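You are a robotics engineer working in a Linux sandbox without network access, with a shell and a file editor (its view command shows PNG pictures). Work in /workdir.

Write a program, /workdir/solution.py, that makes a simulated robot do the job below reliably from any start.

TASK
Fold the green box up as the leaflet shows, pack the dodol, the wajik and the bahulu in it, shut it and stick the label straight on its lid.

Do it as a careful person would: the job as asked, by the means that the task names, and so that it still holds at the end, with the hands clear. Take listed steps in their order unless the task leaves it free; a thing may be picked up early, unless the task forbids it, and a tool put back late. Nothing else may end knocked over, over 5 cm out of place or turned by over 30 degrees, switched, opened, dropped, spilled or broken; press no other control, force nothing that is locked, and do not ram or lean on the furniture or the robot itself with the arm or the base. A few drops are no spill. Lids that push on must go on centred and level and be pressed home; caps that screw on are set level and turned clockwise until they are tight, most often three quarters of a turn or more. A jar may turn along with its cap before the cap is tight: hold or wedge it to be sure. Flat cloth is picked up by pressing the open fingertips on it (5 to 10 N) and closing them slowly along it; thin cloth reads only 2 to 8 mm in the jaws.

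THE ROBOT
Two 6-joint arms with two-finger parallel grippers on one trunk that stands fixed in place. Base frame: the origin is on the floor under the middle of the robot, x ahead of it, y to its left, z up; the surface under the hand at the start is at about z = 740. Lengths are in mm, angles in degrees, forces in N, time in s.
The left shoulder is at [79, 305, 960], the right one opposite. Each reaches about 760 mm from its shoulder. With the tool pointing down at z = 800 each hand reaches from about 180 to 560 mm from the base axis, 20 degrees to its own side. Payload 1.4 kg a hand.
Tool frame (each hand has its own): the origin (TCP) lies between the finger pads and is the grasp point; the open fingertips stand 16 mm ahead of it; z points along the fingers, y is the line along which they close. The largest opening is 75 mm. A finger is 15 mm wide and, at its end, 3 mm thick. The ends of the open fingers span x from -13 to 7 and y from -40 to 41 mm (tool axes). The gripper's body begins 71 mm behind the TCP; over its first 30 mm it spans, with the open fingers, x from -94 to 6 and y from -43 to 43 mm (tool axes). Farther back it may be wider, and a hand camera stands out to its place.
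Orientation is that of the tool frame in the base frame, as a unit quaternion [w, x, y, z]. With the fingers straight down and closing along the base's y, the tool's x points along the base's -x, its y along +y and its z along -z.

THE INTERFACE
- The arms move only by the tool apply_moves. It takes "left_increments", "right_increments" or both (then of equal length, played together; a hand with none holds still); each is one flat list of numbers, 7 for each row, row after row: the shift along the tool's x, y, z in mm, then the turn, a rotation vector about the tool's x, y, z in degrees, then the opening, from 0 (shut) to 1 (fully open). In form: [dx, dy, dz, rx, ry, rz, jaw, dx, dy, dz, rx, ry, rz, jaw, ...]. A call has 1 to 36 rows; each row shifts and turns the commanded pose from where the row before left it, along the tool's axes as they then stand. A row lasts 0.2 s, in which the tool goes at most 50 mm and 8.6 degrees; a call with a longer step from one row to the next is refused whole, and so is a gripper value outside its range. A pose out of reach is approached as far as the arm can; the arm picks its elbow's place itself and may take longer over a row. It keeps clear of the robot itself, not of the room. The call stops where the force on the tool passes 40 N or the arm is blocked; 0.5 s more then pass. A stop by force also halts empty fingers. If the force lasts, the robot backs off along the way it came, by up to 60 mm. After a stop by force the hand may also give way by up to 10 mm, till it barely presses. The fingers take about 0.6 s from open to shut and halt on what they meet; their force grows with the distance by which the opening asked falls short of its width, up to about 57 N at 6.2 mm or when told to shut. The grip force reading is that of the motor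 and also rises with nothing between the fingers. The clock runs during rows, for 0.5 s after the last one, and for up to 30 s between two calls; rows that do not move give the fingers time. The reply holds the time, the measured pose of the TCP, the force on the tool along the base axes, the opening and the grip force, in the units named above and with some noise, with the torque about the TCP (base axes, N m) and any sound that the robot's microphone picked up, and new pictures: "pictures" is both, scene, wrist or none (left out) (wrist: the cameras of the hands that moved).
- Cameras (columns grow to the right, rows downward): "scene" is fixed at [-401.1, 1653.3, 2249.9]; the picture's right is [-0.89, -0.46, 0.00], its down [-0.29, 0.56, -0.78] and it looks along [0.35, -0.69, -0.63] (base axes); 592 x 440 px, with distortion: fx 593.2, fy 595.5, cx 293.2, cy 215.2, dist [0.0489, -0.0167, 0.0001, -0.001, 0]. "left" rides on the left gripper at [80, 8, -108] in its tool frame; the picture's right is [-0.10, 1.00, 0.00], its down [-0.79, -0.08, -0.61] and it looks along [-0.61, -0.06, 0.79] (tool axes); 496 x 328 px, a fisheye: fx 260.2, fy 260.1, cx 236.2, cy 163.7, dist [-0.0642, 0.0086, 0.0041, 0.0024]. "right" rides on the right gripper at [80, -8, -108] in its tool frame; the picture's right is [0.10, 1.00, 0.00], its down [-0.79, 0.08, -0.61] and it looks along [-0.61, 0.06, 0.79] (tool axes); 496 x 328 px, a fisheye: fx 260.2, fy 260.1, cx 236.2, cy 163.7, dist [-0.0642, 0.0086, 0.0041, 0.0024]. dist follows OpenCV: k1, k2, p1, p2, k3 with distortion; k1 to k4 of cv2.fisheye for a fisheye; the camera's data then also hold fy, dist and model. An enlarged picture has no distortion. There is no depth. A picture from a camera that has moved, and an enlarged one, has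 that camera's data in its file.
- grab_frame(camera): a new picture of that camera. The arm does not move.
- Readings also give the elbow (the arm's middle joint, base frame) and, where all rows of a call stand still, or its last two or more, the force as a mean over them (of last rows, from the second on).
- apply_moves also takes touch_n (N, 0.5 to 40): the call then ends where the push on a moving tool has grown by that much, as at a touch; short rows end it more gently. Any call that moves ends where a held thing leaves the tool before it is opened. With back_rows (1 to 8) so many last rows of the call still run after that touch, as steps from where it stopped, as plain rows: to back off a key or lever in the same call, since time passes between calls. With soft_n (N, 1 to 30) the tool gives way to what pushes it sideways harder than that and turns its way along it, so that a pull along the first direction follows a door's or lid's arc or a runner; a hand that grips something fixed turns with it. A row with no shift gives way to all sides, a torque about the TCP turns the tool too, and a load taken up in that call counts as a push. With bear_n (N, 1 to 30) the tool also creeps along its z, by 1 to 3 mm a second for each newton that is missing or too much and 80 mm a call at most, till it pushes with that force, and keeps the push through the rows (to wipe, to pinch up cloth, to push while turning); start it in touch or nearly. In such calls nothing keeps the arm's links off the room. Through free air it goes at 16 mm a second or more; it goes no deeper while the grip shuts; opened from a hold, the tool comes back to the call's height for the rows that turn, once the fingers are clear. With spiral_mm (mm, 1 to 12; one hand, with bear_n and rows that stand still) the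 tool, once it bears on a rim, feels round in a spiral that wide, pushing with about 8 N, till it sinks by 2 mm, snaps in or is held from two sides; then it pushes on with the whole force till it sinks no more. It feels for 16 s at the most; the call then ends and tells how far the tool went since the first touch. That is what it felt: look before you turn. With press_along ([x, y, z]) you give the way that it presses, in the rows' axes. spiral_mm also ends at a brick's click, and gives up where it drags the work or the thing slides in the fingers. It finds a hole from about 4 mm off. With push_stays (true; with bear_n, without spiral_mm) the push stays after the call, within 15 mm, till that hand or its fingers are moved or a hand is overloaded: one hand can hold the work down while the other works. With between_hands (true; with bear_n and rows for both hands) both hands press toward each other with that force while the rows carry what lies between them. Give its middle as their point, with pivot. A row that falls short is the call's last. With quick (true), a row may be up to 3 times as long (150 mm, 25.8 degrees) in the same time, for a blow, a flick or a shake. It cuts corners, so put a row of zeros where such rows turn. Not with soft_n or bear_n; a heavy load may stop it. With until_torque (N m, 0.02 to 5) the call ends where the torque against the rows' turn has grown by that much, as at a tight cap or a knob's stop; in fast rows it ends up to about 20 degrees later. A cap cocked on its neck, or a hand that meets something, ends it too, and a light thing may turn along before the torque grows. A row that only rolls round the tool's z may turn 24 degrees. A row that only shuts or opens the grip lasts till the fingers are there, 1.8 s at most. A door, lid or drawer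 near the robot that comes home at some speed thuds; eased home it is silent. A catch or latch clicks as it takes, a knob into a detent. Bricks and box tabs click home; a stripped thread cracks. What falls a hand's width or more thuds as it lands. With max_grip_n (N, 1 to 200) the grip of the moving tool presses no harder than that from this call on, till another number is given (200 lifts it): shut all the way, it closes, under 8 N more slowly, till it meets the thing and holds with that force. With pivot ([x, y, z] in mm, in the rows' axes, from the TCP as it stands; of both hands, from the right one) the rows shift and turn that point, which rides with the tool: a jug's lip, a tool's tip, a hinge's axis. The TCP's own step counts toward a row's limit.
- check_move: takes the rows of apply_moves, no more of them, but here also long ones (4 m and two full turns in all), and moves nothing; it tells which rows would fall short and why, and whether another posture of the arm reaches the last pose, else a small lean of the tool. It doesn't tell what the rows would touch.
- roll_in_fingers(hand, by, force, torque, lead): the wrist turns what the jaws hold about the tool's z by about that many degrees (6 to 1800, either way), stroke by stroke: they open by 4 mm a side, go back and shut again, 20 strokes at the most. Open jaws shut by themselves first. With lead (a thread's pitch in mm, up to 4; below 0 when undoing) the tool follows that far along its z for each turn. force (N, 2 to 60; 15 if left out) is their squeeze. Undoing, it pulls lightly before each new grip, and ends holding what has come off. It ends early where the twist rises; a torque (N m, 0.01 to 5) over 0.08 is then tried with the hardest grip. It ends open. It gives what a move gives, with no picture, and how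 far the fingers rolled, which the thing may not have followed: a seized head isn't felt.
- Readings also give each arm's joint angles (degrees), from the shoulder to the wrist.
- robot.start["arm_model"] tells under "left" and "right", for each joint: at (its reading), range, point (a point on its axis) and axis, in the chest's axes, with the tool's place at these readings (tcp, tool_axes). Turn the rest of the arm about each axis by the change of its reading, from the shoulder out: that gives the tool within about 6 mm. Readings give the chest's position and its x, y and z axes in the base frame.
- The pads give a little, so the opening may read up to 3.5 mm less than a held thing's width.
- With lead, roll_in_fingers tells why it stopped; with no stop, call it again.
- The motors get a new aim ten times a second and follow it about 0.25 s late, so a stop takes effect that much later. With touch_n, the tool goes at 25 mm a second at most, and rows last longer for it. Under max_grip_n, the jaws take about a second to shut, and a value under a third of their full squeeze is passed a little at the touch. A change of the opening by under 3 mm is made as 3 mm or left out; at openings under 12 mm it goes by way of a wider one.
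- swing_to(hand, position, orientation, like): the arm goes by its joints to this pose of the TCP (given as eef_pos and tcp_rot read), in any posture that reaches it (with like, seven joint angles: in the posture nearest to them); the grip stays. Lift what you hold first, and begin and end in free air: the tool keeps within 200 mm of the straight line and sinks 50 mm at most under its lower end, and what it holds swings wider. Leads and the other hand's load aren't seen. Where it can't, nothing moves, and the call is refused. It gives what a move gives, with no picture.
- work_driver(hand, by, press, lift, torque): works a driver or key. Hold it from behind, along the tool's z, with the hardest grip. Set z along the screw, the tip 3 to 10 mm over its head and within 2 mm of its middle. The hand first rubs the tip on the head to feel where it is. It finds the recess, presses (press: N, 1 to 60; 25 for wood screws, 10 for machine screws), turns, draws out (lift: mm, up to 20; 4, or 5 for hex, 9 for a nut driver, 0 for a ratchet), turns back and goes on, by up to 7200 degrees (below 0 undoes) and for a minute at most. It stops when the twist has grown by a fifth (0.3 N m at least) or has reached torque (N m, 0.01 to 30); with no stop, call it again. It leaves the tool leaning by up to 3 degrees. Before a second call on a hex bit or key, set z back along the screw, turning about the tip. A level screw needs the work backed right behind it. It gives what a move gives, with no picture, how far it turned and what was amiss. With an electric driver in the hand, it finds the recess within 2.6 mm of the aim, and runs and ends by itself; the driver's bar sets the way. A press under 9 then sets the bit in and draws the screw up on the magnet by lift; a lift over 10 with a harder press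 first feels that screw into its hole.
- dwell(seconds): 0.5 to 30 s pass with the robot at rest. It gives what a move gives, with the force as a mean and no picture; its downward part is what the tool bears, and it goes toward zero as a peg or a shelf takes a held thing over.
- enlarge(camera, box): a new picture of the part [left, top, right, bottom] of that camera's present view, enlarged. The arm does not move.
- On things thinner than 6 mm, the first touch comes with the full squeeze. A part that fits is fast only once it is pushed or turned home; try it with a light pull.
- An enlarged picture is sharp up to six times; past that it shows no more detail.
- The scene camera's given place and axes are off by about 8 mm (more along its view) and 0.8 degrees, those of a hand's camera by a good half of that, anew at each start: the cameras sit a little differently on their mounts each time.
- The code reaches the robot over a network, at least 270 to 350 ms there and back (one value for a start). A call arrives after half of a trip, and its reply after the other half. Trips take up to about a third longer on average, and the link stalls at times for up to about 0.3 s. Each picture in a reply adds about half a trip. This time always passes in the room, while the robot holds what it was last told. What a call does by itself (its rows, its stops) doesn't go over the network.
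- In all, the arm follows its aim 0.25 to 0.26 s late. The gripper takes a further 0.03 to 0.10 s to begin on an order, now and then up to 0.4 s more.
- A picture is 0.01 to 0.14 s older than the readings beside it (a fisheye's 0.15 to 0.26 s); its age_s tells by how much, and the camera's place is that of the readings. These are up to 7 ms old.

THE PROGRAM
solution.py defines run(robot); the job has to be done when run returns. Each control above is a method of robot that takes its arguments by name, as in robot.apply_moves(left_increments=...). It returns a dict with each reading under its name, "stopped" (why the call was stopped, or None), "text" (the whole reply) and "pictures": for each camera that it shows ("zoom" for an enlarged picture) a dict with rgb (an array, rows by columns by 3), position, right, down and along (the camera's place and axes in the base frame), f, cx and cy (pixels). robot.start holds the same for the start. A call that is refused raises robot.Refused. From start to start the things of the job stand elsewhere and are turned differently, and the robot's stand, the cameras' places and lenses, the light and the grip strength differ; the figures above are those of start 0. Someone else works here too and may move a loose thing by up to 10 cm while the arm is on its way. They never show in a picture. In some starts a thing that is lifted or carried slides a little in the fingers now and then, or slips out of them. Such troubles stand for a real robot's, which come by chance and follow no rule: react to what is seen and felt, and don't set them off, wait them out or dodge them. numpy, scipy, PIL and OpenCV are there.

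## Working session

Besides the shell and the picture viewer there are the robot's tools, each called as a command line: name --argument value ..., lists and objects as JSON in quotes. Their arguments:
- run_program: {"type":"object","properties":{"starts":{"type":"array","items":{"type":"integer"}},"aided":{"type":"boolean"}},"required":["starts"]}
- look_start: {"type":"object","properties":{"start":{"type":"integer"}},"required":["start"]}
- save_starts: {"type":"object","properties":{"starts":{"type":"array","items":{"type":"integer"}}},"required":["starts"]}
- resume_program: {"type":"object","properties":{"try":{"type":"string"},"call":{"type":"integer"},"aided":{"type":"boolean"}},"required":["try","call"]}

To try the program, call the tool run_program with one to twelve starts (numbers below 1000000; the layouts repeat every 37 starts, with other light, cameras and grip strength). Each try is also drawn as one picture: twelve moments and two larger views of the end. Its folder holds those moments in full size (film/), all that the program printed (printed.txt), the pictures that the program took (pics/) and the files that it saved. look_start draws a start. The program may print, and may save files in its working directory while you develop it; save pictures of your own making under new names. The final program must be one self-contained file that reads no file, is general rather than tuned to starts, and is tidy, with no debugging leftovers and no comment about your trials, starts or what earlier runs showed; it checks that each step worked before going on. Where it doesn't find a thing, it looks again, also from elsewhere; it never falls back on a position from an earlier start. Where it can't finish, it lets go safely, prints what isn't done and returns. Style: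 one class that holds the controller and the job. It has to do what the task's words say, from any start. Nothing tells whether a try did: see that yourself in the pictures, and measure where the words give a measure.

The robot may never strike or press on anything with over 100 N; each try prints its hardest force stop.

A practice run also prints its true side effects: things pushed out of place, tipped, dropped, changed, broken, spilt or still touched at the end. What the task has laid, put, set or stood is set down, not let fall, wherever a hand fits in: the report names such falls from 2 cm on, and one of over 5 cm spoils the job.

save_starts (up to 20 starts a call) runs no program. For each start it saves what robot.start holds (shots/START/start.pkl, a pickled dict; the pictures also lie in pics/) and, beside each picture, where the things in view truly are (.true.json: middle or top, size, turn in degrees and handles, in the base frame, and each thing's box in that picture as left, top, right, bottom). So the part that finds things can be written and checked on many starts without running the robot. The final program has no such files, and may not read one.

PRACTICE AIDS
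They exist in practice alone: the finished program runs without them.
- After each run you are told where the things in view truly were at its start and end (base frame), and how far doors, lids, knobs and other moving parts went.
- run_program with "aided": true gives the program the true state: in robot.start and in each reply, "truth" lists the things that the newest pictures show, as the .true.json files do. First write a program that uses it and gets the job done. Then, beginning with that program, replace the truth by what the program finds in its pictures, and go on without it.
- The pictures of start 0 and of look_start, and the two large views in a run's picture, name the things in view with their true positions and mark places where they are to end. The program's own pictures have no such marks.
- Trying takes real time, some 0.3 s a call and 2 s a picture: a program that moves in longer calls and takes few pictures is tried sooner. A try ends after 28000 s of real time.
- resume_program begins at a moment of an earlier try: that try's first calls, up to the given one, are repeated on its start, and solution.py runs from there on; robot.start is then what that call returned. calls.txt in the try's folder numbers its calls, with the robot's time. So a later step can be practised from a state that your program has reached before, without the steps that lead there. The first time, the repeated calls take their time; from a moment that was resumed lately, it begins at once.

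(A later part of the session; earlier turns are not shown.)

```bash
cd /workdir; bash sim/lg.sh b 16 | head -12; time ./ck.sh 9 22; cd sim; (TAG=a timeout 400 python3 s1.py pre7 "(380,0,-88)" shut_lid 5 > ../v/a.txt 2>&1 & TAG=b MU=0.6 timeout 400 python3 s1.py "dict(pre7,tuck=12,lid=5)" "(400,30,-75)" shut_lid 4 > ../v/b.txt 2>&1; wait); grep '^[ab] ' ../v/a.txt ../v/b.txt; bash lg.sh a 40
```

```text
   SOUND sound click, click
=== bend left wing at 18 by left t=99.1 cost -71 along [ 7.3 -2.1 -6.5] box [400.9  28.5 -74.9] 
[48] over t=115.9 | l tip[-52.9  48.8 120.2] err[-2.7  4.1 -0.4] F[-5.1 -7.8  2.8] w27.7 | r tip[ 65.1  50.  186.4] err[ 7.1  2.1 -2.2] F[ 1.9 -1.1  9.9] w2.7 B404,14,741,-75,0 llw=138.0 l=9.4 tf=9.2
[52] leave t=134.9 | l tip[-142.8   53.2  159.3] err[-0.1 -0.3 -0.1] F[ 1.8 -1.9 -5. ] w55.1 | r tip[ 72.6  36.1 176.4] err[ 14.6 -11.9 -12.2] F[ 1.3 -0.5  8.9] w2.8 B413,8,746,-74,5 bw=85.9 llw=83.5 l=30.7 tf=
=== bend right wing at 0 by right t=157.8 cost -64 along [-6.7  1.7 -7.2] box [418.3  19.9 -75.1] 
[65] over t=176.6 | r tip[ 60.8  30.6 115.6] err[ 5.  -0.5 -3.1] F[  2.8 -10.2   0.8] w26.4 | l tip[-58.1  18.2 180.3] err[-0.1 -6.3 -5.4] F[ 0.1 -1.9  9. ] w2.7 B415,10,745,-75,3 bw=85.9 llw=83.7 l=30.8 rlw=14
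[69] leave t=195.6 | r tip[149.7  17.4 161.3] err[0.4 0.4 0.5] F[-1.6 -0.9 -4.2] w52.8 | l tip[-58.1  18.2 178.7] err[-0.1 -6.3 -7. ] F[ 0.4 -0.9  9. ] w2.8 B417,11,744,-75,3 bw=85.9 llw=84.9 l=31.9 tf=-10.0
=== bend left wing at 18 by left t=198.0 cost -70 along [ 7.3 -0.2 -6.8] box [422.8  22.  -75.2] 
[76] over t=220.9 | l tip[-55.6  23.7 110.1] err[-5.4 -4.3 -5.2] F[-6.9 -8.9  2.9] w27.6 | r tip[ 61.7   0.2 162.8] err[  3.7 -14.5 -19.7] F[ 1.5 -1.5  6.5] w2.7 B426,9,749,-75,9 llw=145.2 l=53.8 tf=-24.1
[80] leave t=239.9 | l tip[-142.8   25.   154.4] err[-0.1 -0.5 -0.4] F[ 2.1 -0.4 -5.2] w55.1 | r tip[ 60.7   3.9 155. ] err[  2.7 -10.7 -27.6] F[0.2 1.5 3.1] w2.7 B451,18,741,-75,0 l=49.5 tf=-31.5
   INSPECT True {'tuck': (7, -14)}
9 robot 92 s; real 28 s; calls 40
22 robot 96 s; real 29 s; calls 40
../v/a.txt:a 54 {'lw': (87, 84)}
../v/a.txt:a 65 {'lw': (87, 84), 'rw': (89, 85)}
../v/a.txt:a 77 {'lid': (10, 10), 'tuck': (46, 45), 'lw': (84, 84), 'rw': (85, 85)}
../v/a.txt:a 77 {'lid': (10, 10), 'tuck': (46, 45), 'lw': (84, 84), 'rw': (85, 85)}
../v/a.txt:a 77 {'lid': (10, 10), 'tuck': (46, 45), 'lw': (84, 84), 'rw': (85, 85)}
../v/b.txt:b 54 {'lid': (9, 9), 'lw': (82, 80)}
../v/b.txt:b 66 {'lid': (19, 19), 'tuck': (-2, -2), 'lw': (80, 80), 'rw': (77, 75)}
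../v/b.txt:b 76 {'lid': (19, 24), 'tuck': (-2, -9), 'lw': (80, 80), 'rw': (87, 88)}
../v/b.txt:b 88 {'lid': (32, 33), 'tuck': (-18, -17), 'lw': (91, 91), 'rw': (88, 88)}
   SOUND sound click, click
=== bend left wing at 0 by left t=95.5 cost -69 along [ 7.7 -0.4 -6.4] box [381.8  -0.6 -87.2] 
[48] over t=112.7 | l tip[-60.6  52.6 118.3] err[-5.9  4.4 -3.2] F[-4.7 -7.8  3.3] w26.5 | r tip[ 59.   61.9 187.8] err[ 1.   4.8 -0.3] F[ 1.5 -0.7  9.8] w2.6 B376,-11,741,-87,0 bw=85.9 llw=143.3 l=-1.1 tf=23.5
[52] leave t=131.7 | l tip[-153.4   46.3  160.8] err[ 0.6 -0.1  1.1] F[ 2.2 -1.5 -5.1] w52.8 | r tip[ 72.8  61.4 188.2] err[14.8  4.3  0. ] F[2.4 0.1 9.5] w2.8 B380,-25,741,-88,0 llw=84.3 l=-2.0 tf=23.5
=== bend right wing at 0 by right t=134.1 cost -72 along [-7.7 -0.2 -6.4] box [387.3 -11.2 -88.3] 
[59] over t=157.7 | r tip[ 60.   50.3 119.3] err[ 4.9  3.7 -1.8] F[ 3.5 -8.2  2.4] w26.5 | l tip[-57.7  58.8 188.4] err[0.3 5.5 0.1] F[-0.6 -0.2  9.4] w2.8 B380,-24,741,-89,0 llw=84.3 rlw=144.4 tf=24.4
[63] leave t=176.7 | r tip[154.4  44.6 160. ] err[ 0.4  0.2 -0. ] F[-1.4 -0.7 -4.3] w52.8 | l tip[-64.8  59.2 184.8] err[-6.8  5.9 -3.4] F[-1.6  0.7  8.7] w2.8 B379,-16,741,-87,0 llw=84.3 l=-2.0 rlw=85.0 tf=25.
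=== bend tuck to 82 by left t=179.1 cost -24 along [ 0.   3.1 -9.5] box [385.1  -6.  -87.4] 
[68] pinch t=185.2 | l tip[-52.5  66.4 212.4] err[-4.4 13.  12.3] F[-1.3  0.7  5.1] w2.7 B387,-6,746,-85,3 bw=85.9 llw=84.3 l=-2.1 rlw=85.0 tf=31.2
[69] over t=188.2 | l tip[-58.5  28.6 176.5] err[-6.1 -0.7 -4.7] F[-0.1  0.   7.7] w2.7 B394,-2,742,-85,0 llw=84.3 l=2.1 rlw=85.0 tf=83.7
[72] back t=205.4 | l tip[-51.3  33.9 190.4] err[ 1.1 -2.5 -6. ] F[ 0.2 -0.7 -1.4] w2.6 B422,-8,741,-87,0 llw=84.3 l=19.7 rlw=85.0 tf=41.9
[73] leave t=207.6 | l tip[-52.7 -11.1 223.7] err[-0.4 -0.3 -1.1] F[-0.3  1.5 -5.3] w34.0 B422,-8,741,-87,0 llw=84.3 l=9.7 rlw=85.0 tf=44.5
   INSPECT True {'left inner': (85, 90)}
real	0m29.859s
user	0m57.645s
sys	0m0.511s
```

```bash
cd /workdir; grep -n "" sim/out/run_start9_a/out.txt | sed -n '14,30p' | cut -c1-220; cat sim/film.py | head -30
```

```text
14:  look left [67] hits 199 0.48 misfit 4 place [384.9  -6.6 -87.3]  ri=93(90)~2.1 rw=89(85)~1.9 0.8s
15:[68] pinch t=185.2 | l tip[-52.5  66.4 212.4] err[-4.4 13.  12.3] F[-1.3  0.7  5.1] w2.7 B387,-6,746,-85,3 bw=85.9 fw=87.0 lbe=89.8 lfe=90.0 liw=90.2 llw=84.3 low=89.7 lwt=89.8 l=-2.1 rbe=89.7 rfe=90.0 riw=90.2 rlw=85
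16:[69] over t=188.2 | l tip[-58.5  28.6 176.5] err[-6.1 -0.7 -4.7] F[-0.1  0.   7.7] w2.7 B394,-2,742,-85,0 bw=86.0 fw=88.0 lbe=89.8 lfe=90.0 liw=90.1 llw=84.3 low=89.6 lwt=89.9 l=2.1 rbe=89.7 rfe=90.0 riw=90.1 rlw=85.0
17:[72] back t=205.4 | l tip[-51.3  33.9 190.4] err[ 1.1 -2.5 -6. ] F[ 0.2 -0.7 -1.4] w2.6 B422,-8,741,-87,0 bw=86.2 fw=87.8 lbe=90.0 lfe=90.0 liw=89.9 llw=84.3 low=89.7 lwt=90.2 l=19.7 rbe=90.0 rfe=90.0 riw=89.9 rlw=85.
18:[73] leave t=207.6 | l tip[-52.7 -11.1 223.7] err[-0.4 -0.3 -1.1] F[-0.3  1.5 -5.3] w34.0 B422,-8,741,-87,0 bw=89.2 fw=87.6 lbe=90.0 lfe=90.0 liw=89.9 llw=84.3 low=89.7 lwt=90.1 l=9.7 rbe=90.0 rfe=90.0 riw=89.9 rlw=85
19:  look left [74] hits 254 0.61 misfit 2 place [427.1   1.1 -87.7] NEW lid=2(10)~3.0 tuck=53(45)~12.0 1.8s
20:  look left [76] hits 170 0.57 misfit 14 place [424.6   1.5 -87.5]  lid=4(10)~2.9 tuck=50(45)~1.3 lt=86(90)~2.2 li=85(90)~2.2 rfe=94(90)~1.8 1.7s
21:   INSPECT True {'left inner': (85, 90)}
22:  look left [77] hits 202 0.64 misfit 1 place [425.1   1.9 -87.4] NEW  0.1s
"""film.py start calls [fx,fy,fz] [f]"""
import sys, pickle; sys.path.insert(0, '/workdir/sim'); from sim import *
n = int(sys.argv[1].split("_")[0]); r = Robot(n); F = dict(pickle.load(open(f"/workdir/sim/out/run_start{sys.argv[1]}/frames.pkl", "rb"))); ims = []
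frm = eval(sys.argv[3]) if len(sys.argv) > 3 else (330, 330, 300)
for c in eval(sys.argv[2]):
    r.d.qpos[:] = F[c]; mj.mj_forward(r.m, r.d); im = r.snap(frm, f=float(sys.argv[4]) if len(sys.argv) > 4 else 480).copy(); cv2.putText(im, str(c), (4, 16), 0, .55, (255, 255, 0), 1); ims.append(im)
while len(ims) % 3: ims.append(ims[0] * 0)
cv2.imwrite('/workdir/v/f.png', np.vstack([np.hstack(ims[i:i + 3]) for i in range(0, len(ims), 3)])[..., ::-1])
```

```bash
cd /workdir; sed -n 11,14p sim/out/run_start9_a/out.txt | cut -c1-200; cd sim; timeout 100 python3 film.py 9_a "[66,67,68,69,72,73]" "(30,420,120)" 520
```

```text
[63] leave t=176.7 | r tip[154.4  44.6 160. ] err[ 0.4  0.2 -0. ] F[-1.4 -0.7 -4.3] w52.8 | l tip[-64.8  59.2 184.8] err[-6.8  5.9 -3.4] F[-1.6  0.7  8.7] w2.8 B379,-16,741,-87,0 bw=86.4 fw=88.6 lbe=9
  look right [65] hits 257 0.73 misfit 3 place [385.1  -6.  -87.4] NEW ri=93(90)~2.2 rw=89(85)~1.4 0.4s
=== bend tuck to 82 by left t=179.1 cost -24 along [ 0.   3.1 -9.5] box [385.1  -6.  -87.4] 
  look left [67] hits 199 0.48 misfit 4 place [384.9  -6.6 -87.3]  ri=93(90)~2.1 rw=89(85)~1.9 0.8s
```

View /workdir/v/f.png

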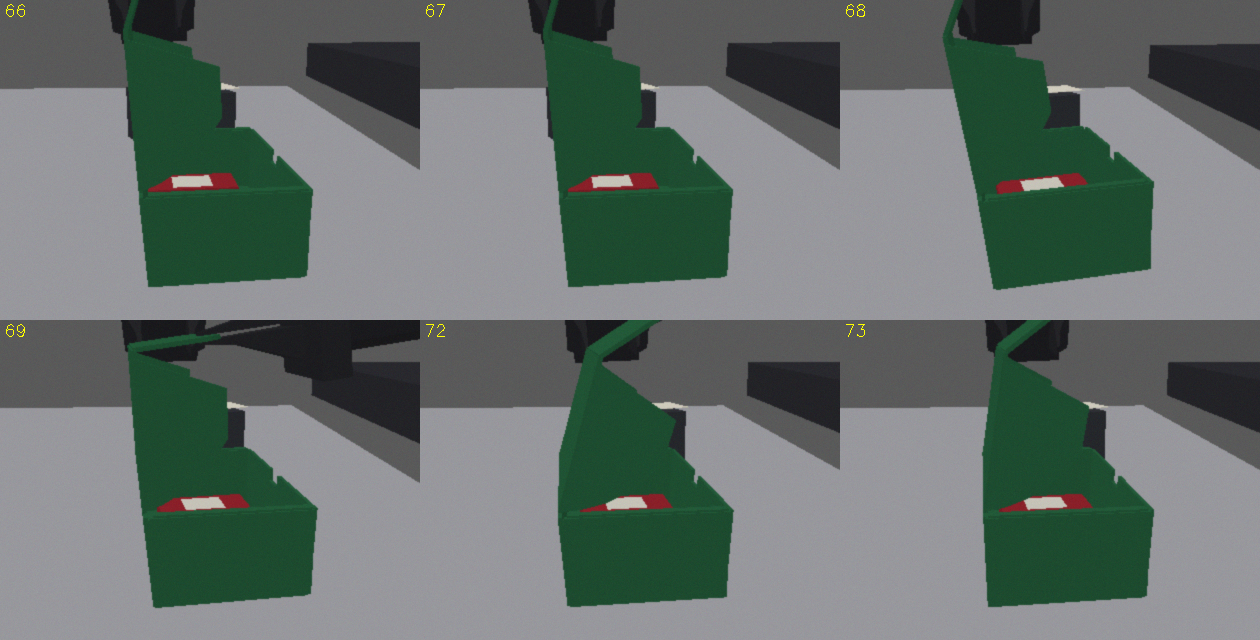

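```bash
cd /workdir; cat > /tmp/e3.py <<'E'
from ed import edit
edit('30_plan.py', ("[goal, to(jaw=0, rows=4)] if", "[goal, to(rows=2), to(jaw=0, rows=4)] if"))
edit('40_fold.py',
 ("18 + max(slant, 0)) for deep in (-22, depth)]\n", "18 + max(slant, 0)) for deep in (-22, depth)] + [to(rows=2)]\n"),
 ("(press > PINCH_PRESS)), to(jaw=0, rows=3)", "(press > PINCH_PRESS)), to(rows=2), to(jaw=0, rows=3)"))
edit('50_pack.py', ("on=[dict(ways[1], force=-PINCH_HOLD * Z)]), PINCH_HOLD", "on=ways[1:2]), 1.0"),
 ('self.angles["lid"] + 3}', 'self.angles["lid"] + 5}'), ("(a > after) / 105 - PINCH_PRESS * Z", "(a > after) / 105 - 1.2 * Z"))
E
PYTHONPATH=. python3 /tmp/e3.py; ./mk.sh x2; cd sim; (TAG=a timeout 400 python3 s1.py pre7 "(380,0,-88)" shut_lid 6 > ../v/a.txt 2>&1 & TAG=b MU=0.6 timeout 400 python3 s1.py "dict(pre7,tuck=12,lid=5)" "(400,30,-75)" shut_lid 5 > ../v/b.txt 2>&1; wait); grep -h '^[ab] ' ../v/a.txt ../v/b.txt; bash lg.sh a 40; bash lg.sh b 14
```

```text
a 54 {'lw': (88, 84)}
a 65 {'lw': (88, 84), 'rw': (88, 85)}
a 79 {'lid': (15, 15), 'tuck': (42, 42), 'lw': (84, 84), 'rw': (85, 85)}
a 79 {'lid': (15, 15), 'tuck': (42, 42), 'lw': (84, 84), 'rw': (85, 85)}
a 79 {'lid': (15, 15), 'tuck': (42, 42), 'lw': (84, 84), 'rw': (85, 85)}
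a 79 {'lid': (15, 15), 'tuck': (42, 42), 'lw': (84, 84), 'rw': (85, 85)}
b 54 {'lw': (85, 83)}
b 65 {'lw': (85, 83), 'rw': (86, 84)}
b 78 {'lid': (10, 11), 'tuck': (47, 44), 'lw': (82, 83), 'rw': (81, 84)}
b 94 {'lid': (9, 10), 'tuck': (45, 44), 'lw': (82, 83), 'rw': (81, 84)}
b 98 {'lid': (10, 10), 'tuck': (44, 44), 'lw': (82, 83), 'rw': (81, 84)}
   SOUND sound click, click
=== bend left wing at 0 by left t=95.5 cost -69 along [ 7.7 -0.4 -6.4] box [381.8  -0.6 -87.2] 
[48] over t=113.1 | l tip[-59.2  49.2 118.6] err[-4.4  1.1 -2.9] F[-4.6 -8.9  3.5] w26.5 | r tip[ 59.4  59.6 186.7] err[ 1.4  2.4 -1.5] F[ 1.3 -0.4  4. ] w2.8 B376,-12,741,-86,0 llw=142.9 tf=21.6
[52] leave t=132.1 | l tip[-153.9   46.1  159.9] err[ 0.1 -0.3  0.2] F[ 2.1 -1.5 -5.1] w52.8 | r tip[ 67.8  58.9 185.9] err[ 9.8  1.7 -2.3] F[0.8 0.4 3.4] w2.8 B382,-20,741,-87,0 llw=83.8 l=0.8 tf=19.0
=== bend right wing at 0 by right t=134.5 cost -72 along [-7.7 -0.2 -6.4] box [388.1  -7.7 -87.2] 
[59] over t=159.5 | r tip[ 59.2  46.9 119.9] err[ 4.2  1.4 -1.3] F[ 3.7 -9.   2.6] w26.5 | l tip[-58.7  54.  187.4] err[-0.7  2.5 -0.8] F[-0.3  0.   3.9] w2.8 B382,-18,741,-87,0 llw=83.8 l=2.3 rlw=142.5 tf=21.3
[63] leave t=178.5 | r tip[154.3  43.  159.8] err[ 0.3  0.3 -0. ] F[-1.4 -0.7 -4.2] w52.8 | l tip[-60.5  54.3 186.8] err[-2.5  2.9 -1.4] F[0.1 0.4 4. ] w2.8 B382,-15,741,-87,0 llw=83.8 l=1.6 rlw=84.6 tf=22.2
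=== bend tuck to 82 by left t=180.9 cost -24 along [ 0.   2.7 -9.6] box [386.7  -4.7 -87.4] 
[68] pinch t=187.2 | l tip[-46.8  58.3 200.1] err[ 0.7  1.  -0.6] F[1.4 0.6 3.1] w2.8 B382,-15,742,-87,0 llw=83.8 l=-1.2 rlw=84.6 tf=20.9
[69] over t=190.3 | l tip[-48.6  27.5 173.7] err[-1.5 -0.6 -2.4] F[0.9 0.3 4.5] w2.7 B404,-13,742,-88,0 llw=83.8 l=11.7 rlw=84.7 tf=73.7
[71] back t=206.4 | l tip[-51.3  34.9 191. ] err[-4.3  2.9  3.7] F[-1.8 -0.5 -1.9] w2.0 B426,2,746,-79,3 llw=83.8 l=19.3 rlw=84.6 tf=43.2
[72] leave t=208.7 | l tip[-47.5 -15.3 214.9] err[-0.4 -0.3 -1. ] F[ 2.2  3.1 -3.3] w34.0 B423,-1,741,-78,0 llw=83.8 l=14.6 rlw=84.6 tf=42.0
   INSPECT True {'lid': (3, 15), 'tuck': (54, 42), 'left inner': (95, 90)}
[52] leave t=131.5 | l tip[-143.    52.7  159.3] err[-0.1 -0.3 -0.2] F[ 1.8 -1.9 -5. ] w55.1 | r tip[ 64.9  53.2 187.5] err[ 6.9  5.5 -1.1] F[0.3 0.2 3.4] w2.8 B396,13,741,-74,0 llw=82.6 l=3.1 tf=16.3
=== bend right wing at -18 by right t=133.9 cost -61 along [-7.3  2.6 -6.3] box [402.2  23.9 -74.4] 
[59] over t=154.2 | r tip[ 65.9  44.4 119.8] err[ 4.8  0.7 -1.7] F[ 2.8 -9.2  2.9] w36.8 | l tip[-50.4  48.8 190.1] err[ 1.5  3.4 -0.2] F[-0.8 -0.2  3.8] w2.8 B395,12,741,-74,0 llw=82.6 l=5.4 rlw=141.1 tf=10.8
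[63] leave t=173.2 | r tip[161.4  19.8 158.8] err[0.3 0.3 0.3] F[-1.6 -0.3 -4.4] w55.1 | l tip[-51.6  48.2 189.7] err[ 0.3  2.7 -0.7] F[0.  0.4 4.4] w2.8 B394,15,741,-74,0 llw=82.6 l=5.6 rlw=83.9 tf=10.4
=== bend tuck to 82 by left t=175.6 cost -2 along [ 3.4  1.7 -9.2] box [400.3  24.9 -74.4] 
[68] pinch t=182.8 | l tip[ 53.   49.4 202. ] err[ 0.7  0.3 -0.1] F[11.2  7.6  3.7] w2.8 B395,15,742,-74,0 llw=82.6 l=3.6 rlw=83.9 tf=9.7
[69] over t=186.3 | l tip[ 51.6  13.5 170.3] err[-1.3 -0.3 -1.4] F[1.5 0.3 5.1] w2.8 B401,16,741,-74,0 llw=82.6 l=13.5 rlw=83.9 tf=76.8
[71] back t=202.4 | l tip[ 52.6  17.6 182.2] err[-0.3  0.4 -2. ] F[-0.8 -0.7 -3.3] w2.8 B405,17,741,-73,0 llw=82.6 l=15.5 rlw=83.9 tf=51.2
[72] leave t=204.7 | l tip[ 52.8 -32.5 207.8] err[-0.2 -0.4 -0.8] F[-0.8  2.2 -4.4] w34.0 B405,16,741,-74,0 llw=82.6 l=11.0 rlw=83.9 tf=43.9
=== slide by right outer by left t=217.8 cost -18 along [  0.   0. -10.] box [411.   26.1 -74.6] to [311.2 105.8 -34.6]
[83] pinch t=236.9 | l tip[ 94.4 -26.7  40.9] err[-0.6  1.3 -1.1] F[2.4 0.7 7.4] w9.4 B407,17,741,-74,0 llw=82.6 l=11.0 rlw=83.9 rwt=92.9 tf=43.9
[86] leave t=243.5 | l tip[ 95.2 -26.1  96.6] err[0.2 1.9 0.7] F[-1.5  0.6 -3.4] w34.0 B307,95,741,-34,0 llw=82.6 l=11.1 rlw=83.9 tf=43.9
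=== shut the lid by left t=265.2 cost -27 along [  0.   0. -10.] box [314.4 105.7 -34. ] 
SNAG the left hand has no free way
```

```bash
cd /workdir; cat > /tmp/e3.py <<'E'
from ed import edit
edit('50_pack.py',
 (("    def wing_step(", "    def shut_step("), '''    def squeeze_step(self, name, handle, yaw, peak):
        """One finger sweeps a flap of the upright lid round and squeezes it toward the lid, which the other finger backs.

        The other hand steadies the lid by another of its flaps.
        """
        panel, rest, lid, radius = self.panels[name], self.angles[name], self.folded()["lid"], 44
        spots, leans = ((0, 24, -24, 48, -48), (0, 14, 28)) if name == "tuck" else ((178 * panel.axis[1],), (40, 30, 48, 55, 20))
        spot, flip, lean = choices(spots, (1, -1), np.union1d(leans, np.negative(leans)))
        x = panel.axis * flip[:, None]
        turns = spin(panel.axis, -yaw) @ aimed(-panel.way * cos(lean[:, None]) + x * sin(lean[:, None]), x)
        after = self.set_by(rest, peak, FLAP_TIME)

        def at(a, share=1.0, clear=0, back=0, **more):
            frame, wide = self.folded({name: a})[name], max(a, 90)
            jaw = radius * max(sin(wide) / cos(yaw), sin(wide + yaw)) + 3 + (peak - wide) / 10
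            tip = np.c_[-6.3 * np.sign(lean), np.sign(turns[:, 2, 1]) * (jaw / 2 + 2.7 * max(cos(a), 0)), 0 * flip]
            point = carry(frame, (panel.hinge + radius * panel.way + panel.axis * spot[:, None]) * (1, 1, 0) - clear * Z)
            force = frame[:3, 2] * (1, a < 100, 1) * share * self.moment(name, a if share == 1 else peak) / radius
            return to(placed(lid[:3, :3] @ turns, point, tip) @ shift(0, 0, -back), jaw=jaw, at=tip, force=force, angles={name: a}, **more)

        angles = [a for a in (15, 30, 45, 60, 75, 90, 105, 120, 134) if rest + 6 < a < peak - 6]
        step = self.step(
            f"bend {name} at {yaw} by {handle}", self.push, abs(abs(lean) - leans[0]) / 5 + 99 * (turns[:, 1, 2] > 0), (name, "lid"), True,
            above=[at(rest, 0, 15, 65)], over=[at(rest, 0, 15)] + [at(a, rows=1 + (a > 100)) for a in (rest, *angles, peak)],
            leave=[at(118, 0.5, rows=2), at(after, 0), at(after - 6, 0, 8), at(after - 6, 0, 8, 60)])
        step.holds, step.after, step.disturbs = dict(over=FLAP_TIME), {name: after}, ["lid", handle]
        spots, depth = ((10, -10, 35, -35, 58, -58), 38) if handle == "tuck" else ((160 * self.panels[handle].axis[1],), 20)
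        ways, _, costs = self.pinch_ways(handle, spots, (0, 14, -14, 28, -28, 42, -42, 55, -55), self.angles[handle], depth, True)
        step.holders, step.hold = self.step("hold", None, costs, (handle,), above=ways[:1], on=[dict(ways[1], angles={name: 125})]), 1.0
        return step

'''),
 (('''            steps = [(abs(yaw) / 10, self.wing_step''', '''        if a["lid"] > 64'''), '''            steps = [(abs(yaw) / 10, self.squeeze_step(side + " wing", "tuck", yaw, 151))
                     for side in HANDS if a[side + " wing"] < 81 for yaw in (0, 18, -18)]
            steps = steps or [(abs(yaw) / 10, self.squeeze_step("tuck", side + " wing", yaw, 153))
                              for side in HANDS if a["tuck"] < 70 for yaw in (0, 15, -15)]
'''),
 ("for tuck in (126, 146, 164)]", "for tuck in (126, 140, 152)]"),
 ('''            if phase == "tuck" and self.angles["tuck"] < 88:
                self.wait(8)
''', ''),
 ("np.linspace(rest, max(rest, 138 - first), 7)", "np.linspace(rest, max(rest, 130 - first), 4)"),
 ("lid = max(start, np.interp(tuck - rest, (0, 18, 50), (0, 20, 14)))", "lid = max(start, np.interp(tuck - rest, (0, 18), (0, 14)))"))
edit('./sim/tr.py', ("pre9 = dict(pre8, tuck=52)", "pre9 = dict(pre8, tuck=88)"))
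E
PYTHONPATH=. python3 /tmp/e3.py; ./mk.sh x2; cat > /tmp/f.py <<'E'
import sys; sys.argv=['x']
exec(open('/workdir/feas.py').read().split("if __name__ == '__main__'")[0])
p = load(9); p.obstacles = {}; state(p, pre8)
for yaw in (0,15,-15):
    s=p.squeeze_step('tuck','left wing',yaw,153); fmap(p, s, yaws=range(-150,-29,15), ys=(-60,60))
state(p,pre7); fmap(p,p.squeeze_step('left wing','tuck',0,151), yaws=range(-150,-29,15), ys=(-60,60))
state(p,pre9); fmap(p,p.shut_step(0), yaws=range(-150,-29,15), ys=(-60,60))
E
timeout 200 python3 /tmp/f.py
```

```text
bend tuck at 0 by left wing free variants {'left': 40, 'right': 40} of 50 best gap 36 holders 18
   x    y  -150 -135 -120 -105  -90  -75  -60  -45  -30
 300  -60  r-72    -    -    -    -    -    -    -    -
 300   60  r-65    -    -    -    -    -    -    -    -
 380  -60  r-72 r-70 r-70 r-66 r-53    .    -    -    -
 380   60  r-70 r-68    -    .    -    -    -    - l-70
 460  -60  r-70 r-70 r-64    .    .    .    .    - l-53
 460   60  r-70 r-70    .    .    .    .    - l-68 l-70
cpu 2
bend tuck at 15 by left wing free variants {'left': 36, 'right': 36} of 50 best gap 33 holders 18
   x    y  -150 -135 -120 -105  -90  -75  -60  -45  -30
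 300  -60  r-72    -    -    .    .    -    -    -    -
 300   60  r-65    -    -    -    .    .    -    -    -
 380  -60  r-71 r-70 r-62    .    .    .    -    -    -
 380   60  r-72 r-68    -    .    .    .    -    - l-70
 460  -60  r-70 r-67    .    .    .    .    .    . l-64
 460   60  r-70    .    .    .    .    .    .    - l-70
cpu 1
bend tuck at -15 by left wing free variants {'left': 38, 'right': 38} of 50 best gap 43 holders 18
   x    y  -150 -135 -120 -105  -90  -75  -60  -45  -30
 300  -60  r-72    -    -    -    -    -    -    -    -
 300   60  r-62    -    -    -    -    -    -    -    -
 380  -60  r-72 r-72 r-72 r-71 r-71 r-60    -    -    -
 380   60  r-70 r-68    -    - l-67    -    -    - l-70
 460  -60  r-70 r-70 r-70 r-70    .    .    -    -    -
 460   60  r-70 r-70 r-70    .    . l-51 l-68 l-69 l-70
cpu 2
bend left wing at 0 by tuck free variants {'left': 9, 'right': 9} of 20 best gap 26 holders 108
   x    y  -150 -135 -120 -105  -90  -75  -60  -45  -30
 300  -60     .    . l-65 l-72    .    .    .    .    .
 300   60     .    .    . l-69 l-72    .    .    .    .
 380  -60     .    .    . l-72    .    .    .    .    -
 380   60     .    .    . l-50 l-69 l-57    .    .    .
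 460  -60     .    .    .    . l-64    .    .    .    -
 460   60     .    .    .    . l-66 l-61    .    .    .
cpu 1
shut the lid free variants {'left': 40, 'right': 40} of 50 best gap 26 holders 
   x    y  -150 -135 -120 -105  -90  -75  -60  -45  -30
 300  -60  r-29 r-28 r-21    .    .    . r-20 r-26 r-25
 300   60  l-25 l-26 l-20    .    .    . l-21 l-28 l-29
 380  -60  r-29 r-29 r-29 r-27 r-26 r-24 l-26 l-26 l-26
 380   60  r-26 r-26 r-26 l-24 l-26 l-27 l-29 l-29 l-29
 460  -60  r-26 r-26 r-26 r-20 r-18    . l-13 l-20 l-23
 460   60  r-23 r-20 r-13    . l-18 l-20 l-26 l-26 l-26
cpu 2
```

```bash
cd /workdir; cat > /tmp/e3.py <<'E'
from ed import edit
edit('50_pack.py',
 ('''(0, 14, 28)) if name == "tuck" else''', '''(0, 14, -14, 28, -28)) if name == "tuck" else'''),
 ('''        spot, flip, lean = choices(spots, (1, -1), np.union1d(leans, np.negative(leans)))
        x = panel.axis * flip[:, None]
''', '''        spot, flip, lean = choices(spots, (1, -1), leans)
        x, costs = panel.axis * flip[:, None], abs(lean - leans[0]) / 5
        lean = lean * np.where(x[:, 1] > 0.5, -1, 1)
'''),
 ("abs(abs(lean) - leans[0]) / 5 + 99 * (turns[:, 1, 2] > 0)", "costs"))
E
PYTHONPATH=. python3 /tmp/e3.py; ./mk.sh x2; cd sim; (TAG=a timeout 500 python3 s1.py pre7 "(380,0,-88)" shut_lid 7 > ../v/a.txt 2>&1 & TAG=b MU=0.6 timeout 500 python3 s1.py "dict(pre7,tuck=12,lid=5)" "(400,30,-75)" shut_lid 7 > ../v/b.txt 2>&1; wait); grep -h '^[ab] ' ../v/a.txt ../v/b.txt; bash lg.sh a 40 | tail -n +7; bash lg.sh b 14
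```

```text
a 54 {'lw': (90, 86)}
a 65 {'lw': (90, 86), 'rw': (89, 86)}
a 78 {'tuck': (98, 93), 'lw': (90, 86), 'rw': (90, 86)}
a 85 {'tuck': (92, 93), 'lw': (90, 86), 'rw': (90, 86)}
a 99 {'lid': (53, 53), 'tuck': (93, 92), 'lw': (90, 88), 'rw': (90, 88)}
a 111 {'lid': (56, 55), 'tuck': (93, 92), 'lw': (90, 88), 'rw': (90, 88)}
a 123 {'lid': (54, 48), 'tuck': (93, 92), 'lw': (90, 88), 'rw': (90, 88)}
b 54 {'lw': (86, 85)}
b 81 {'lw': (85, 85), 'rw': (86, 86)}
b 86 {'lw': (85, 85), 'rw': (85, 86)}
b 100 {'tuck': (90, 88), 'lw': (92, 85), 'rw': (89, 86)}
b 109 {'tuck': (90, 88), 'lw': (92, 85), 'rw': (89, 86)}
b 121 {'lid': (65, 61), 'tuck': (97, 100), 'lw': (92, 88), 'rw': (89, 88)}
b 129 {'lid': (66, 61), 'tuck': (97, 100), 'lw': (92, 88), 'rw': (89, 88)}
[63] leave t=177.9 | r tip[153.1  44.2 160.2] err[0.4 0.3 0.1] F[-1.5 -0.8 -4.2] w53.1 | l tip[-60.9  56.2 187.1] err[-2.9  2.7 -1.2] F[0.  0.4 4. ] w2.8 B380,-12,741,-86,0 l=0.5 tf=22.3
=== bend tuck at -15 by right wing by left t=180.3 cost -62 along [ 4.7  1.8 -8.6] box [386.1  -2.8 -86.2] 
[70] over t=200.7 | l tip[-11.8  56.9 149.5] err[ 6.8  1.8 10.2] F[ 0.3 -0.5  8.6] w32.7 | r tip[ 88.2  24.4 106. ] err[0.2 3.2 2.7] F[ 2.1 -3.2  6.6] w2.6 B377,-14,742,-86,1 bw=85.8 l=-2.1 tf=142.0
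[74] leave t=219.7 | l tip[-52.3  32.1 220.6] err[ -5.1  -5.1 -26.8] F[  3.7   3.  -11.8] w56.7 | r tip[ 45.6  38.1 154.5] err[-42.3  16.9  51.2] F[-2.  -3.3  0.5] w2.6 B387,51,811,-79,15 bw=85.7 l=-2.1 tf=117.
=== slide by front by right t=226.4 cost -30 along [  0.   0. -10.] box [410.7  55.9 -86.4] to [351.5  14.2 -46.4]
[82] pinch t=241.8 | r tip[ 44.7 -50.7  34. ] err[-0.3  3.4 -0.7] F[ 4.  -4.6  5. ] w2.8 B408,55,742,-85,0 l=1.3 tf=92.7
[84] leave t=247.4 | r tip[ 44.4 -52.7  89.8] err[-0.6  1.4  0.7] F[-1.2 -0.5 -3.9] w34.0 B344,16,741,-45,0 l=1.3 tf=92.8
=== shut the lid by left t=247.5 cost -30 along [ 2.4  0.  -9.7] box [349.1  26.8 -45.8] 
[89] near t=260.3 | l tip[  6.6  47.4 183.1] err[ 0.5 -1.3 -0.3] F[5.1 1.4 3.7] w75.0 B344,16,741,-45,0 l=1.3 tf=92.8
[92] over t=264.1 | l tip[  6.1  33.9 142.3] err[0.  1.  0.4] F[0.1 0.  4.9] w75.0 B344,16,741,-45,0 l=12.7 tf=114.6
[93] tuck t=266.8 | l tip[  7.8  27.3 138.6] err[ 1.7 -5.7  3.4] F[-6.8 -2.6  1.7] w18.0 B345,14,741,-45,0 l=19.3 tf=149.5
[96] down t=272.0 | l tip[ 10.2 -13.8 104.9] err[ 3.9 -0.3 12.9] F[ 0.4 -1.3 10.4] w22.8 B348,12,741,-45,0 l=60.5 tf=137.1
[97] home t=275.6 | l tip[ 10.3 -47.   77.6] err[ 4.  20.8  7.7] F[ 0.   2.5 21.5] w75.1 B348,12,741,-45,0 l=78.5 tf=96.4
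[98] leave t=277.9 | l tip[  7.2 -63.4 130.4] err[0.8 4.1 0.5] F[-1.2  1.3 -4.1] w75.0 B347,12,741,-45,0 l=53.3 tf=92.4
=== shut the lid by left t=278.0 cost -31 along [  0.   -0.1 -10. ] box [353.   20.  -45.3] 
[102] near t=283.9 | l tip[  0.1 -14.2 104.7] err[ 0.2  2.5 -0.4] F[2.  1.1 3.8] w75.0 B347,12,741,-45,0 l=44.7 tf=92.5
[104] over t=286.6 | l tip[  0.9 -16.4  93.9] err[1.  0.4 0.8] F[2.5 0.6 4.2] w75.0 B347,12,741,-45,0 l=54.0 tf=92.4
[105] tuck t=289.2 | l tip[  1.6  -9.2 114.7] err[ 1.7 -5.2  2.1] F[-3.5 -1.8 -1.6] w33.1 B347,10,741,-45,0 l=50.1 tf=119.1
[108] down t=293.3 | l tip[  2.  -17.2 103.3] err[ 2.1 -4.  12.2] F[ 1.6 -1.9  9.3] w24.1 B347,9,741,-44,0 l=62.6 tf=129.4
[109] home t=296.9 | l tip[  1.1 -51.6  82.3] err[ 1.2 15.3 10.9] F[ 2.   2.6 22.4] w75.0 B348,10,741,-44,0 fw=85.9 l=78.0 tf=96.8
[110] leave t=299.1 | l tip[  0.  -65.4 132. ] err[0.2 1.3 0.7] F[-2.1  1.8 -4.1] w75.0 B348,10,741,-44,0 fw=85.9 l=54.7 tf=92.4
=== shut the lid by left t=299.3 cost -33 along [ 0.   1.  -9.9] box [352.   18.  -44.9] 
[114] near t=304.6 | l tip[  0.3 -14.6 107.7] err[ 0.3  1.4 -0.3] F[ 2.4 -0.4  3.5] w75.0 B348,10,741,-44,0 fw=85.9 l=47.1 tf=92.5
[116] over t=307.3 | l tip[  0.4 -15.6  95.9] err[ 0.4  0.4 -0.1] F[2.9 0.2 3.9] w75.0 B348,10,741,-44,0 fw=85.9 l=49.1 tf=95.5
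[117] tuck t=309.9 | l tip[  0.8  -9.1 113.7] err[ 0.8 -7.2  1.2] F[-1.4 -1.8 -2.4] w34.5 B348,10,741,-44,0 fw=85.8 l=53.3 tf=109.6
[120] down t=314.0 | l tip[  1.7 -13.2 102.1] err[ 1.6 -3.3 10.3] F[ 2.7 -1.3  8.7] w22.9 B350,9,741,-44,0 fw=85.8 l=62.8 tf=134.3
[121] home t=317.6 | l tip[  0.9 -50.7  79.8] err[ 0.9 14.3  9.7] F[ 2.4  2.7 22.2] w75.1 B351,10,741,-44,0 fw=85.8 l=78.0 tf=96.7
[122] leave t=319.8 | l tip[  0.1 -64.2 130.8] err[0.2 0.8 0.7] F[-2.3  1.4 -3.7] w75.0 B351,10,741,-44,0 fw=85.7 l=48.5 tf=92.5
=== slide by front by left t=291.2 cost -27 along [  0.   0. -10.] box [409.4 105.2 -79.4] to [349.8  44.5 -39.4]
[104] pinch t=304.6 | l tip[ 44.  -53.9  31.4] err[-1.   0.2 -3.3] F[1.  0.3 7.3] w2.8 B403,96,741,-78,0 llw=84.8 l=3.6 tf=88.4
[106] leave t=310.1 | l tip[ 42.8 -51.4  83.9] err[-2.2  2.7 -2.5] F[-2.8  1.1 -3.7] w34.0 B351,44,741,-39,0 llw=84.8 l=3.7 tf=88.4
=== shut the lid by left t=313.8 cost -30 along [ 2.4  0.  -9.7] box [361.8  51.4 -39.4] 
[112] near t=321.1 | l tip[  4.8  45.1 178.8] err[-0.7  1.7 -3.8] F[10.1  2.1  2.8] w75.0 B351,44,741,-39,0 llw=84.8 l=3.7 tf=88.4
[114] over t=324.0 | l tip[  5.6  33.5 139.1] err[ 0.4  1.1 -2.5] F[ 0.9 -1.4  5.4] w75.0 B351,44,741,-39,0 llw=84.8 l=15.3 tf=113.9
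[115] tuck t=326.6 | l tip[  7.1  28.9 135.4] err[ 1.9 -3.4  1. ] F[-4.7 -2.2  3.3] w18.1 B352,43,741,-39,0 llw=84.8 l=21.1 tf=151.2
[118] down t=331.8 | l tip[  9.3 -14.7 102.7] err[ 4.4 -0.1 10.9] F[-0.2 -1.2 10.6] w23.2 B356,40,741,-39,0 l=61.9 tf=134.9
[119] home t=335.5 | l tip[  3.1 -60.2  63.7] err[-1.6  8.8 -6.2] F[ 2.3  2.  16.5] w75.1 B356,41,741,-39,0 fw=85.9 l=92.6 tf=86.5
[120] leave t=337.7 | l tip[  3.3 -64.7 127.5] err[-1.7  4.  -2.4] F[-0.5  1.2 -3.9] w75.0 B356,41,741,-39,0 fw=85.8 l=61.3 tf=99.7
=== press the lid home by left t=337.8 cost -33 along [  0.  -0. -10.] box [355.5  49.7 -40. ] 
[124] near t=343.7 | l tip[ -1.1 -46.7  81.9] err[-1.4 -8.2 -0.3] F[ 1.9 -1.2  4.4] w0 B356,41,741,-39,0 fw=85.7 l=81.8 tf=94.3
[127] press t=353.5 | l tip[-54.9 -38.5  75.5] err[-0.2  0.  -0.5] F[-0.3  0.5 -3.5] w0 B362,50,741,-39,0 fw=85.6 l=85.2 tf=92.4
[128] leave t=355.4 | l tip[-57.1 -37.9 135.4] err[-2.1  0.6 -1.6] F[-0.2  0.4 -4.4] w0 B362,50,741,-39,0 fw=85.6 l=60.8 tf=99.5
```

```bash
cd /workdir
cd sim; timeout 100 python3 film.py 9_a "[69,70,71,72,73,74]" "(30,520,200)" 420
```

```text
(no output)
```

View /workdir/v/f.png

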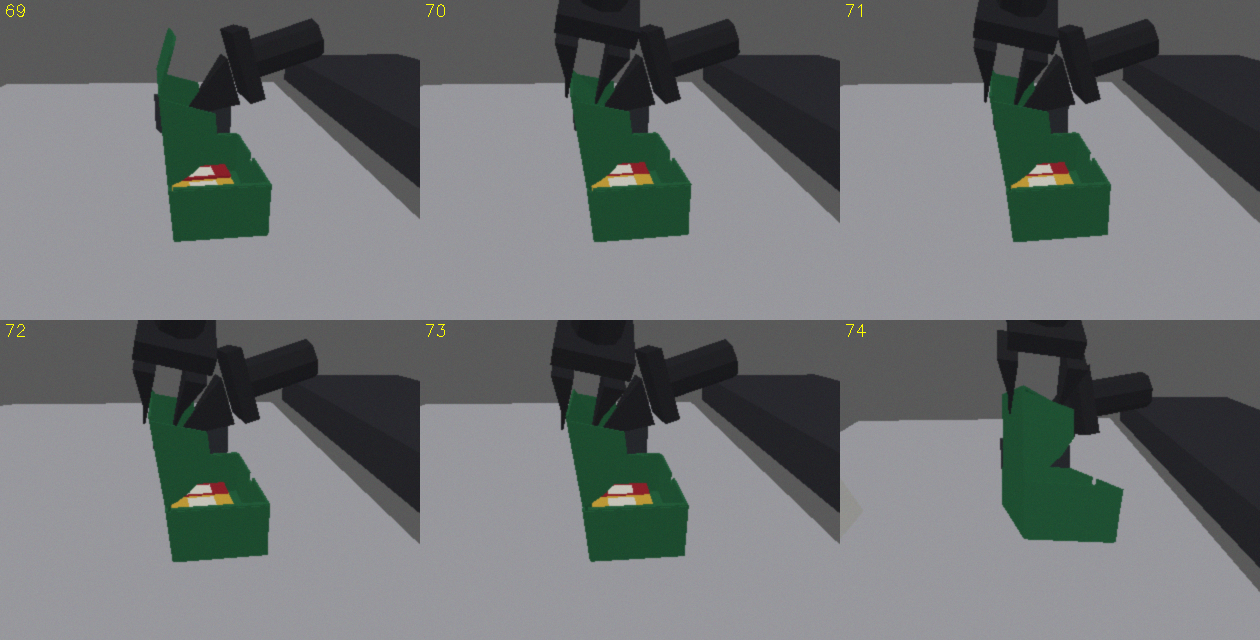

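```bash
cd /workdir/sim; grep -n "def snap" -A10 sim.py | cut -c1-220; timeout 100 python3 film.py 9_a "[70,73,74]" "(-330,120,230)" 480; cp ../v/f.png ../v/g.png;  timeout 100 python3 film.py 9_a "[70,73,74]" "(0,380,170)" 480; cd ..; python3 mont.py v/f.png 1 1 v/g.png v/f.png
```

```text
186:    def snap(s, frm=(-120, 420, 330), size=(420, 320), f=480):
187-        c = s.B('floor')[:3, 3] + (0, 0, 60); al = unit(-np.array(frm, float)); rt = unit(np.cross(al, Z))
188-        return s.render(pose(np.c_[rt, np.cross(al, rt), al], c + frm), dict(f=f, cx=size[0] / 2, cy=size[1] / 2), ('s', size, f), size, 1)
```

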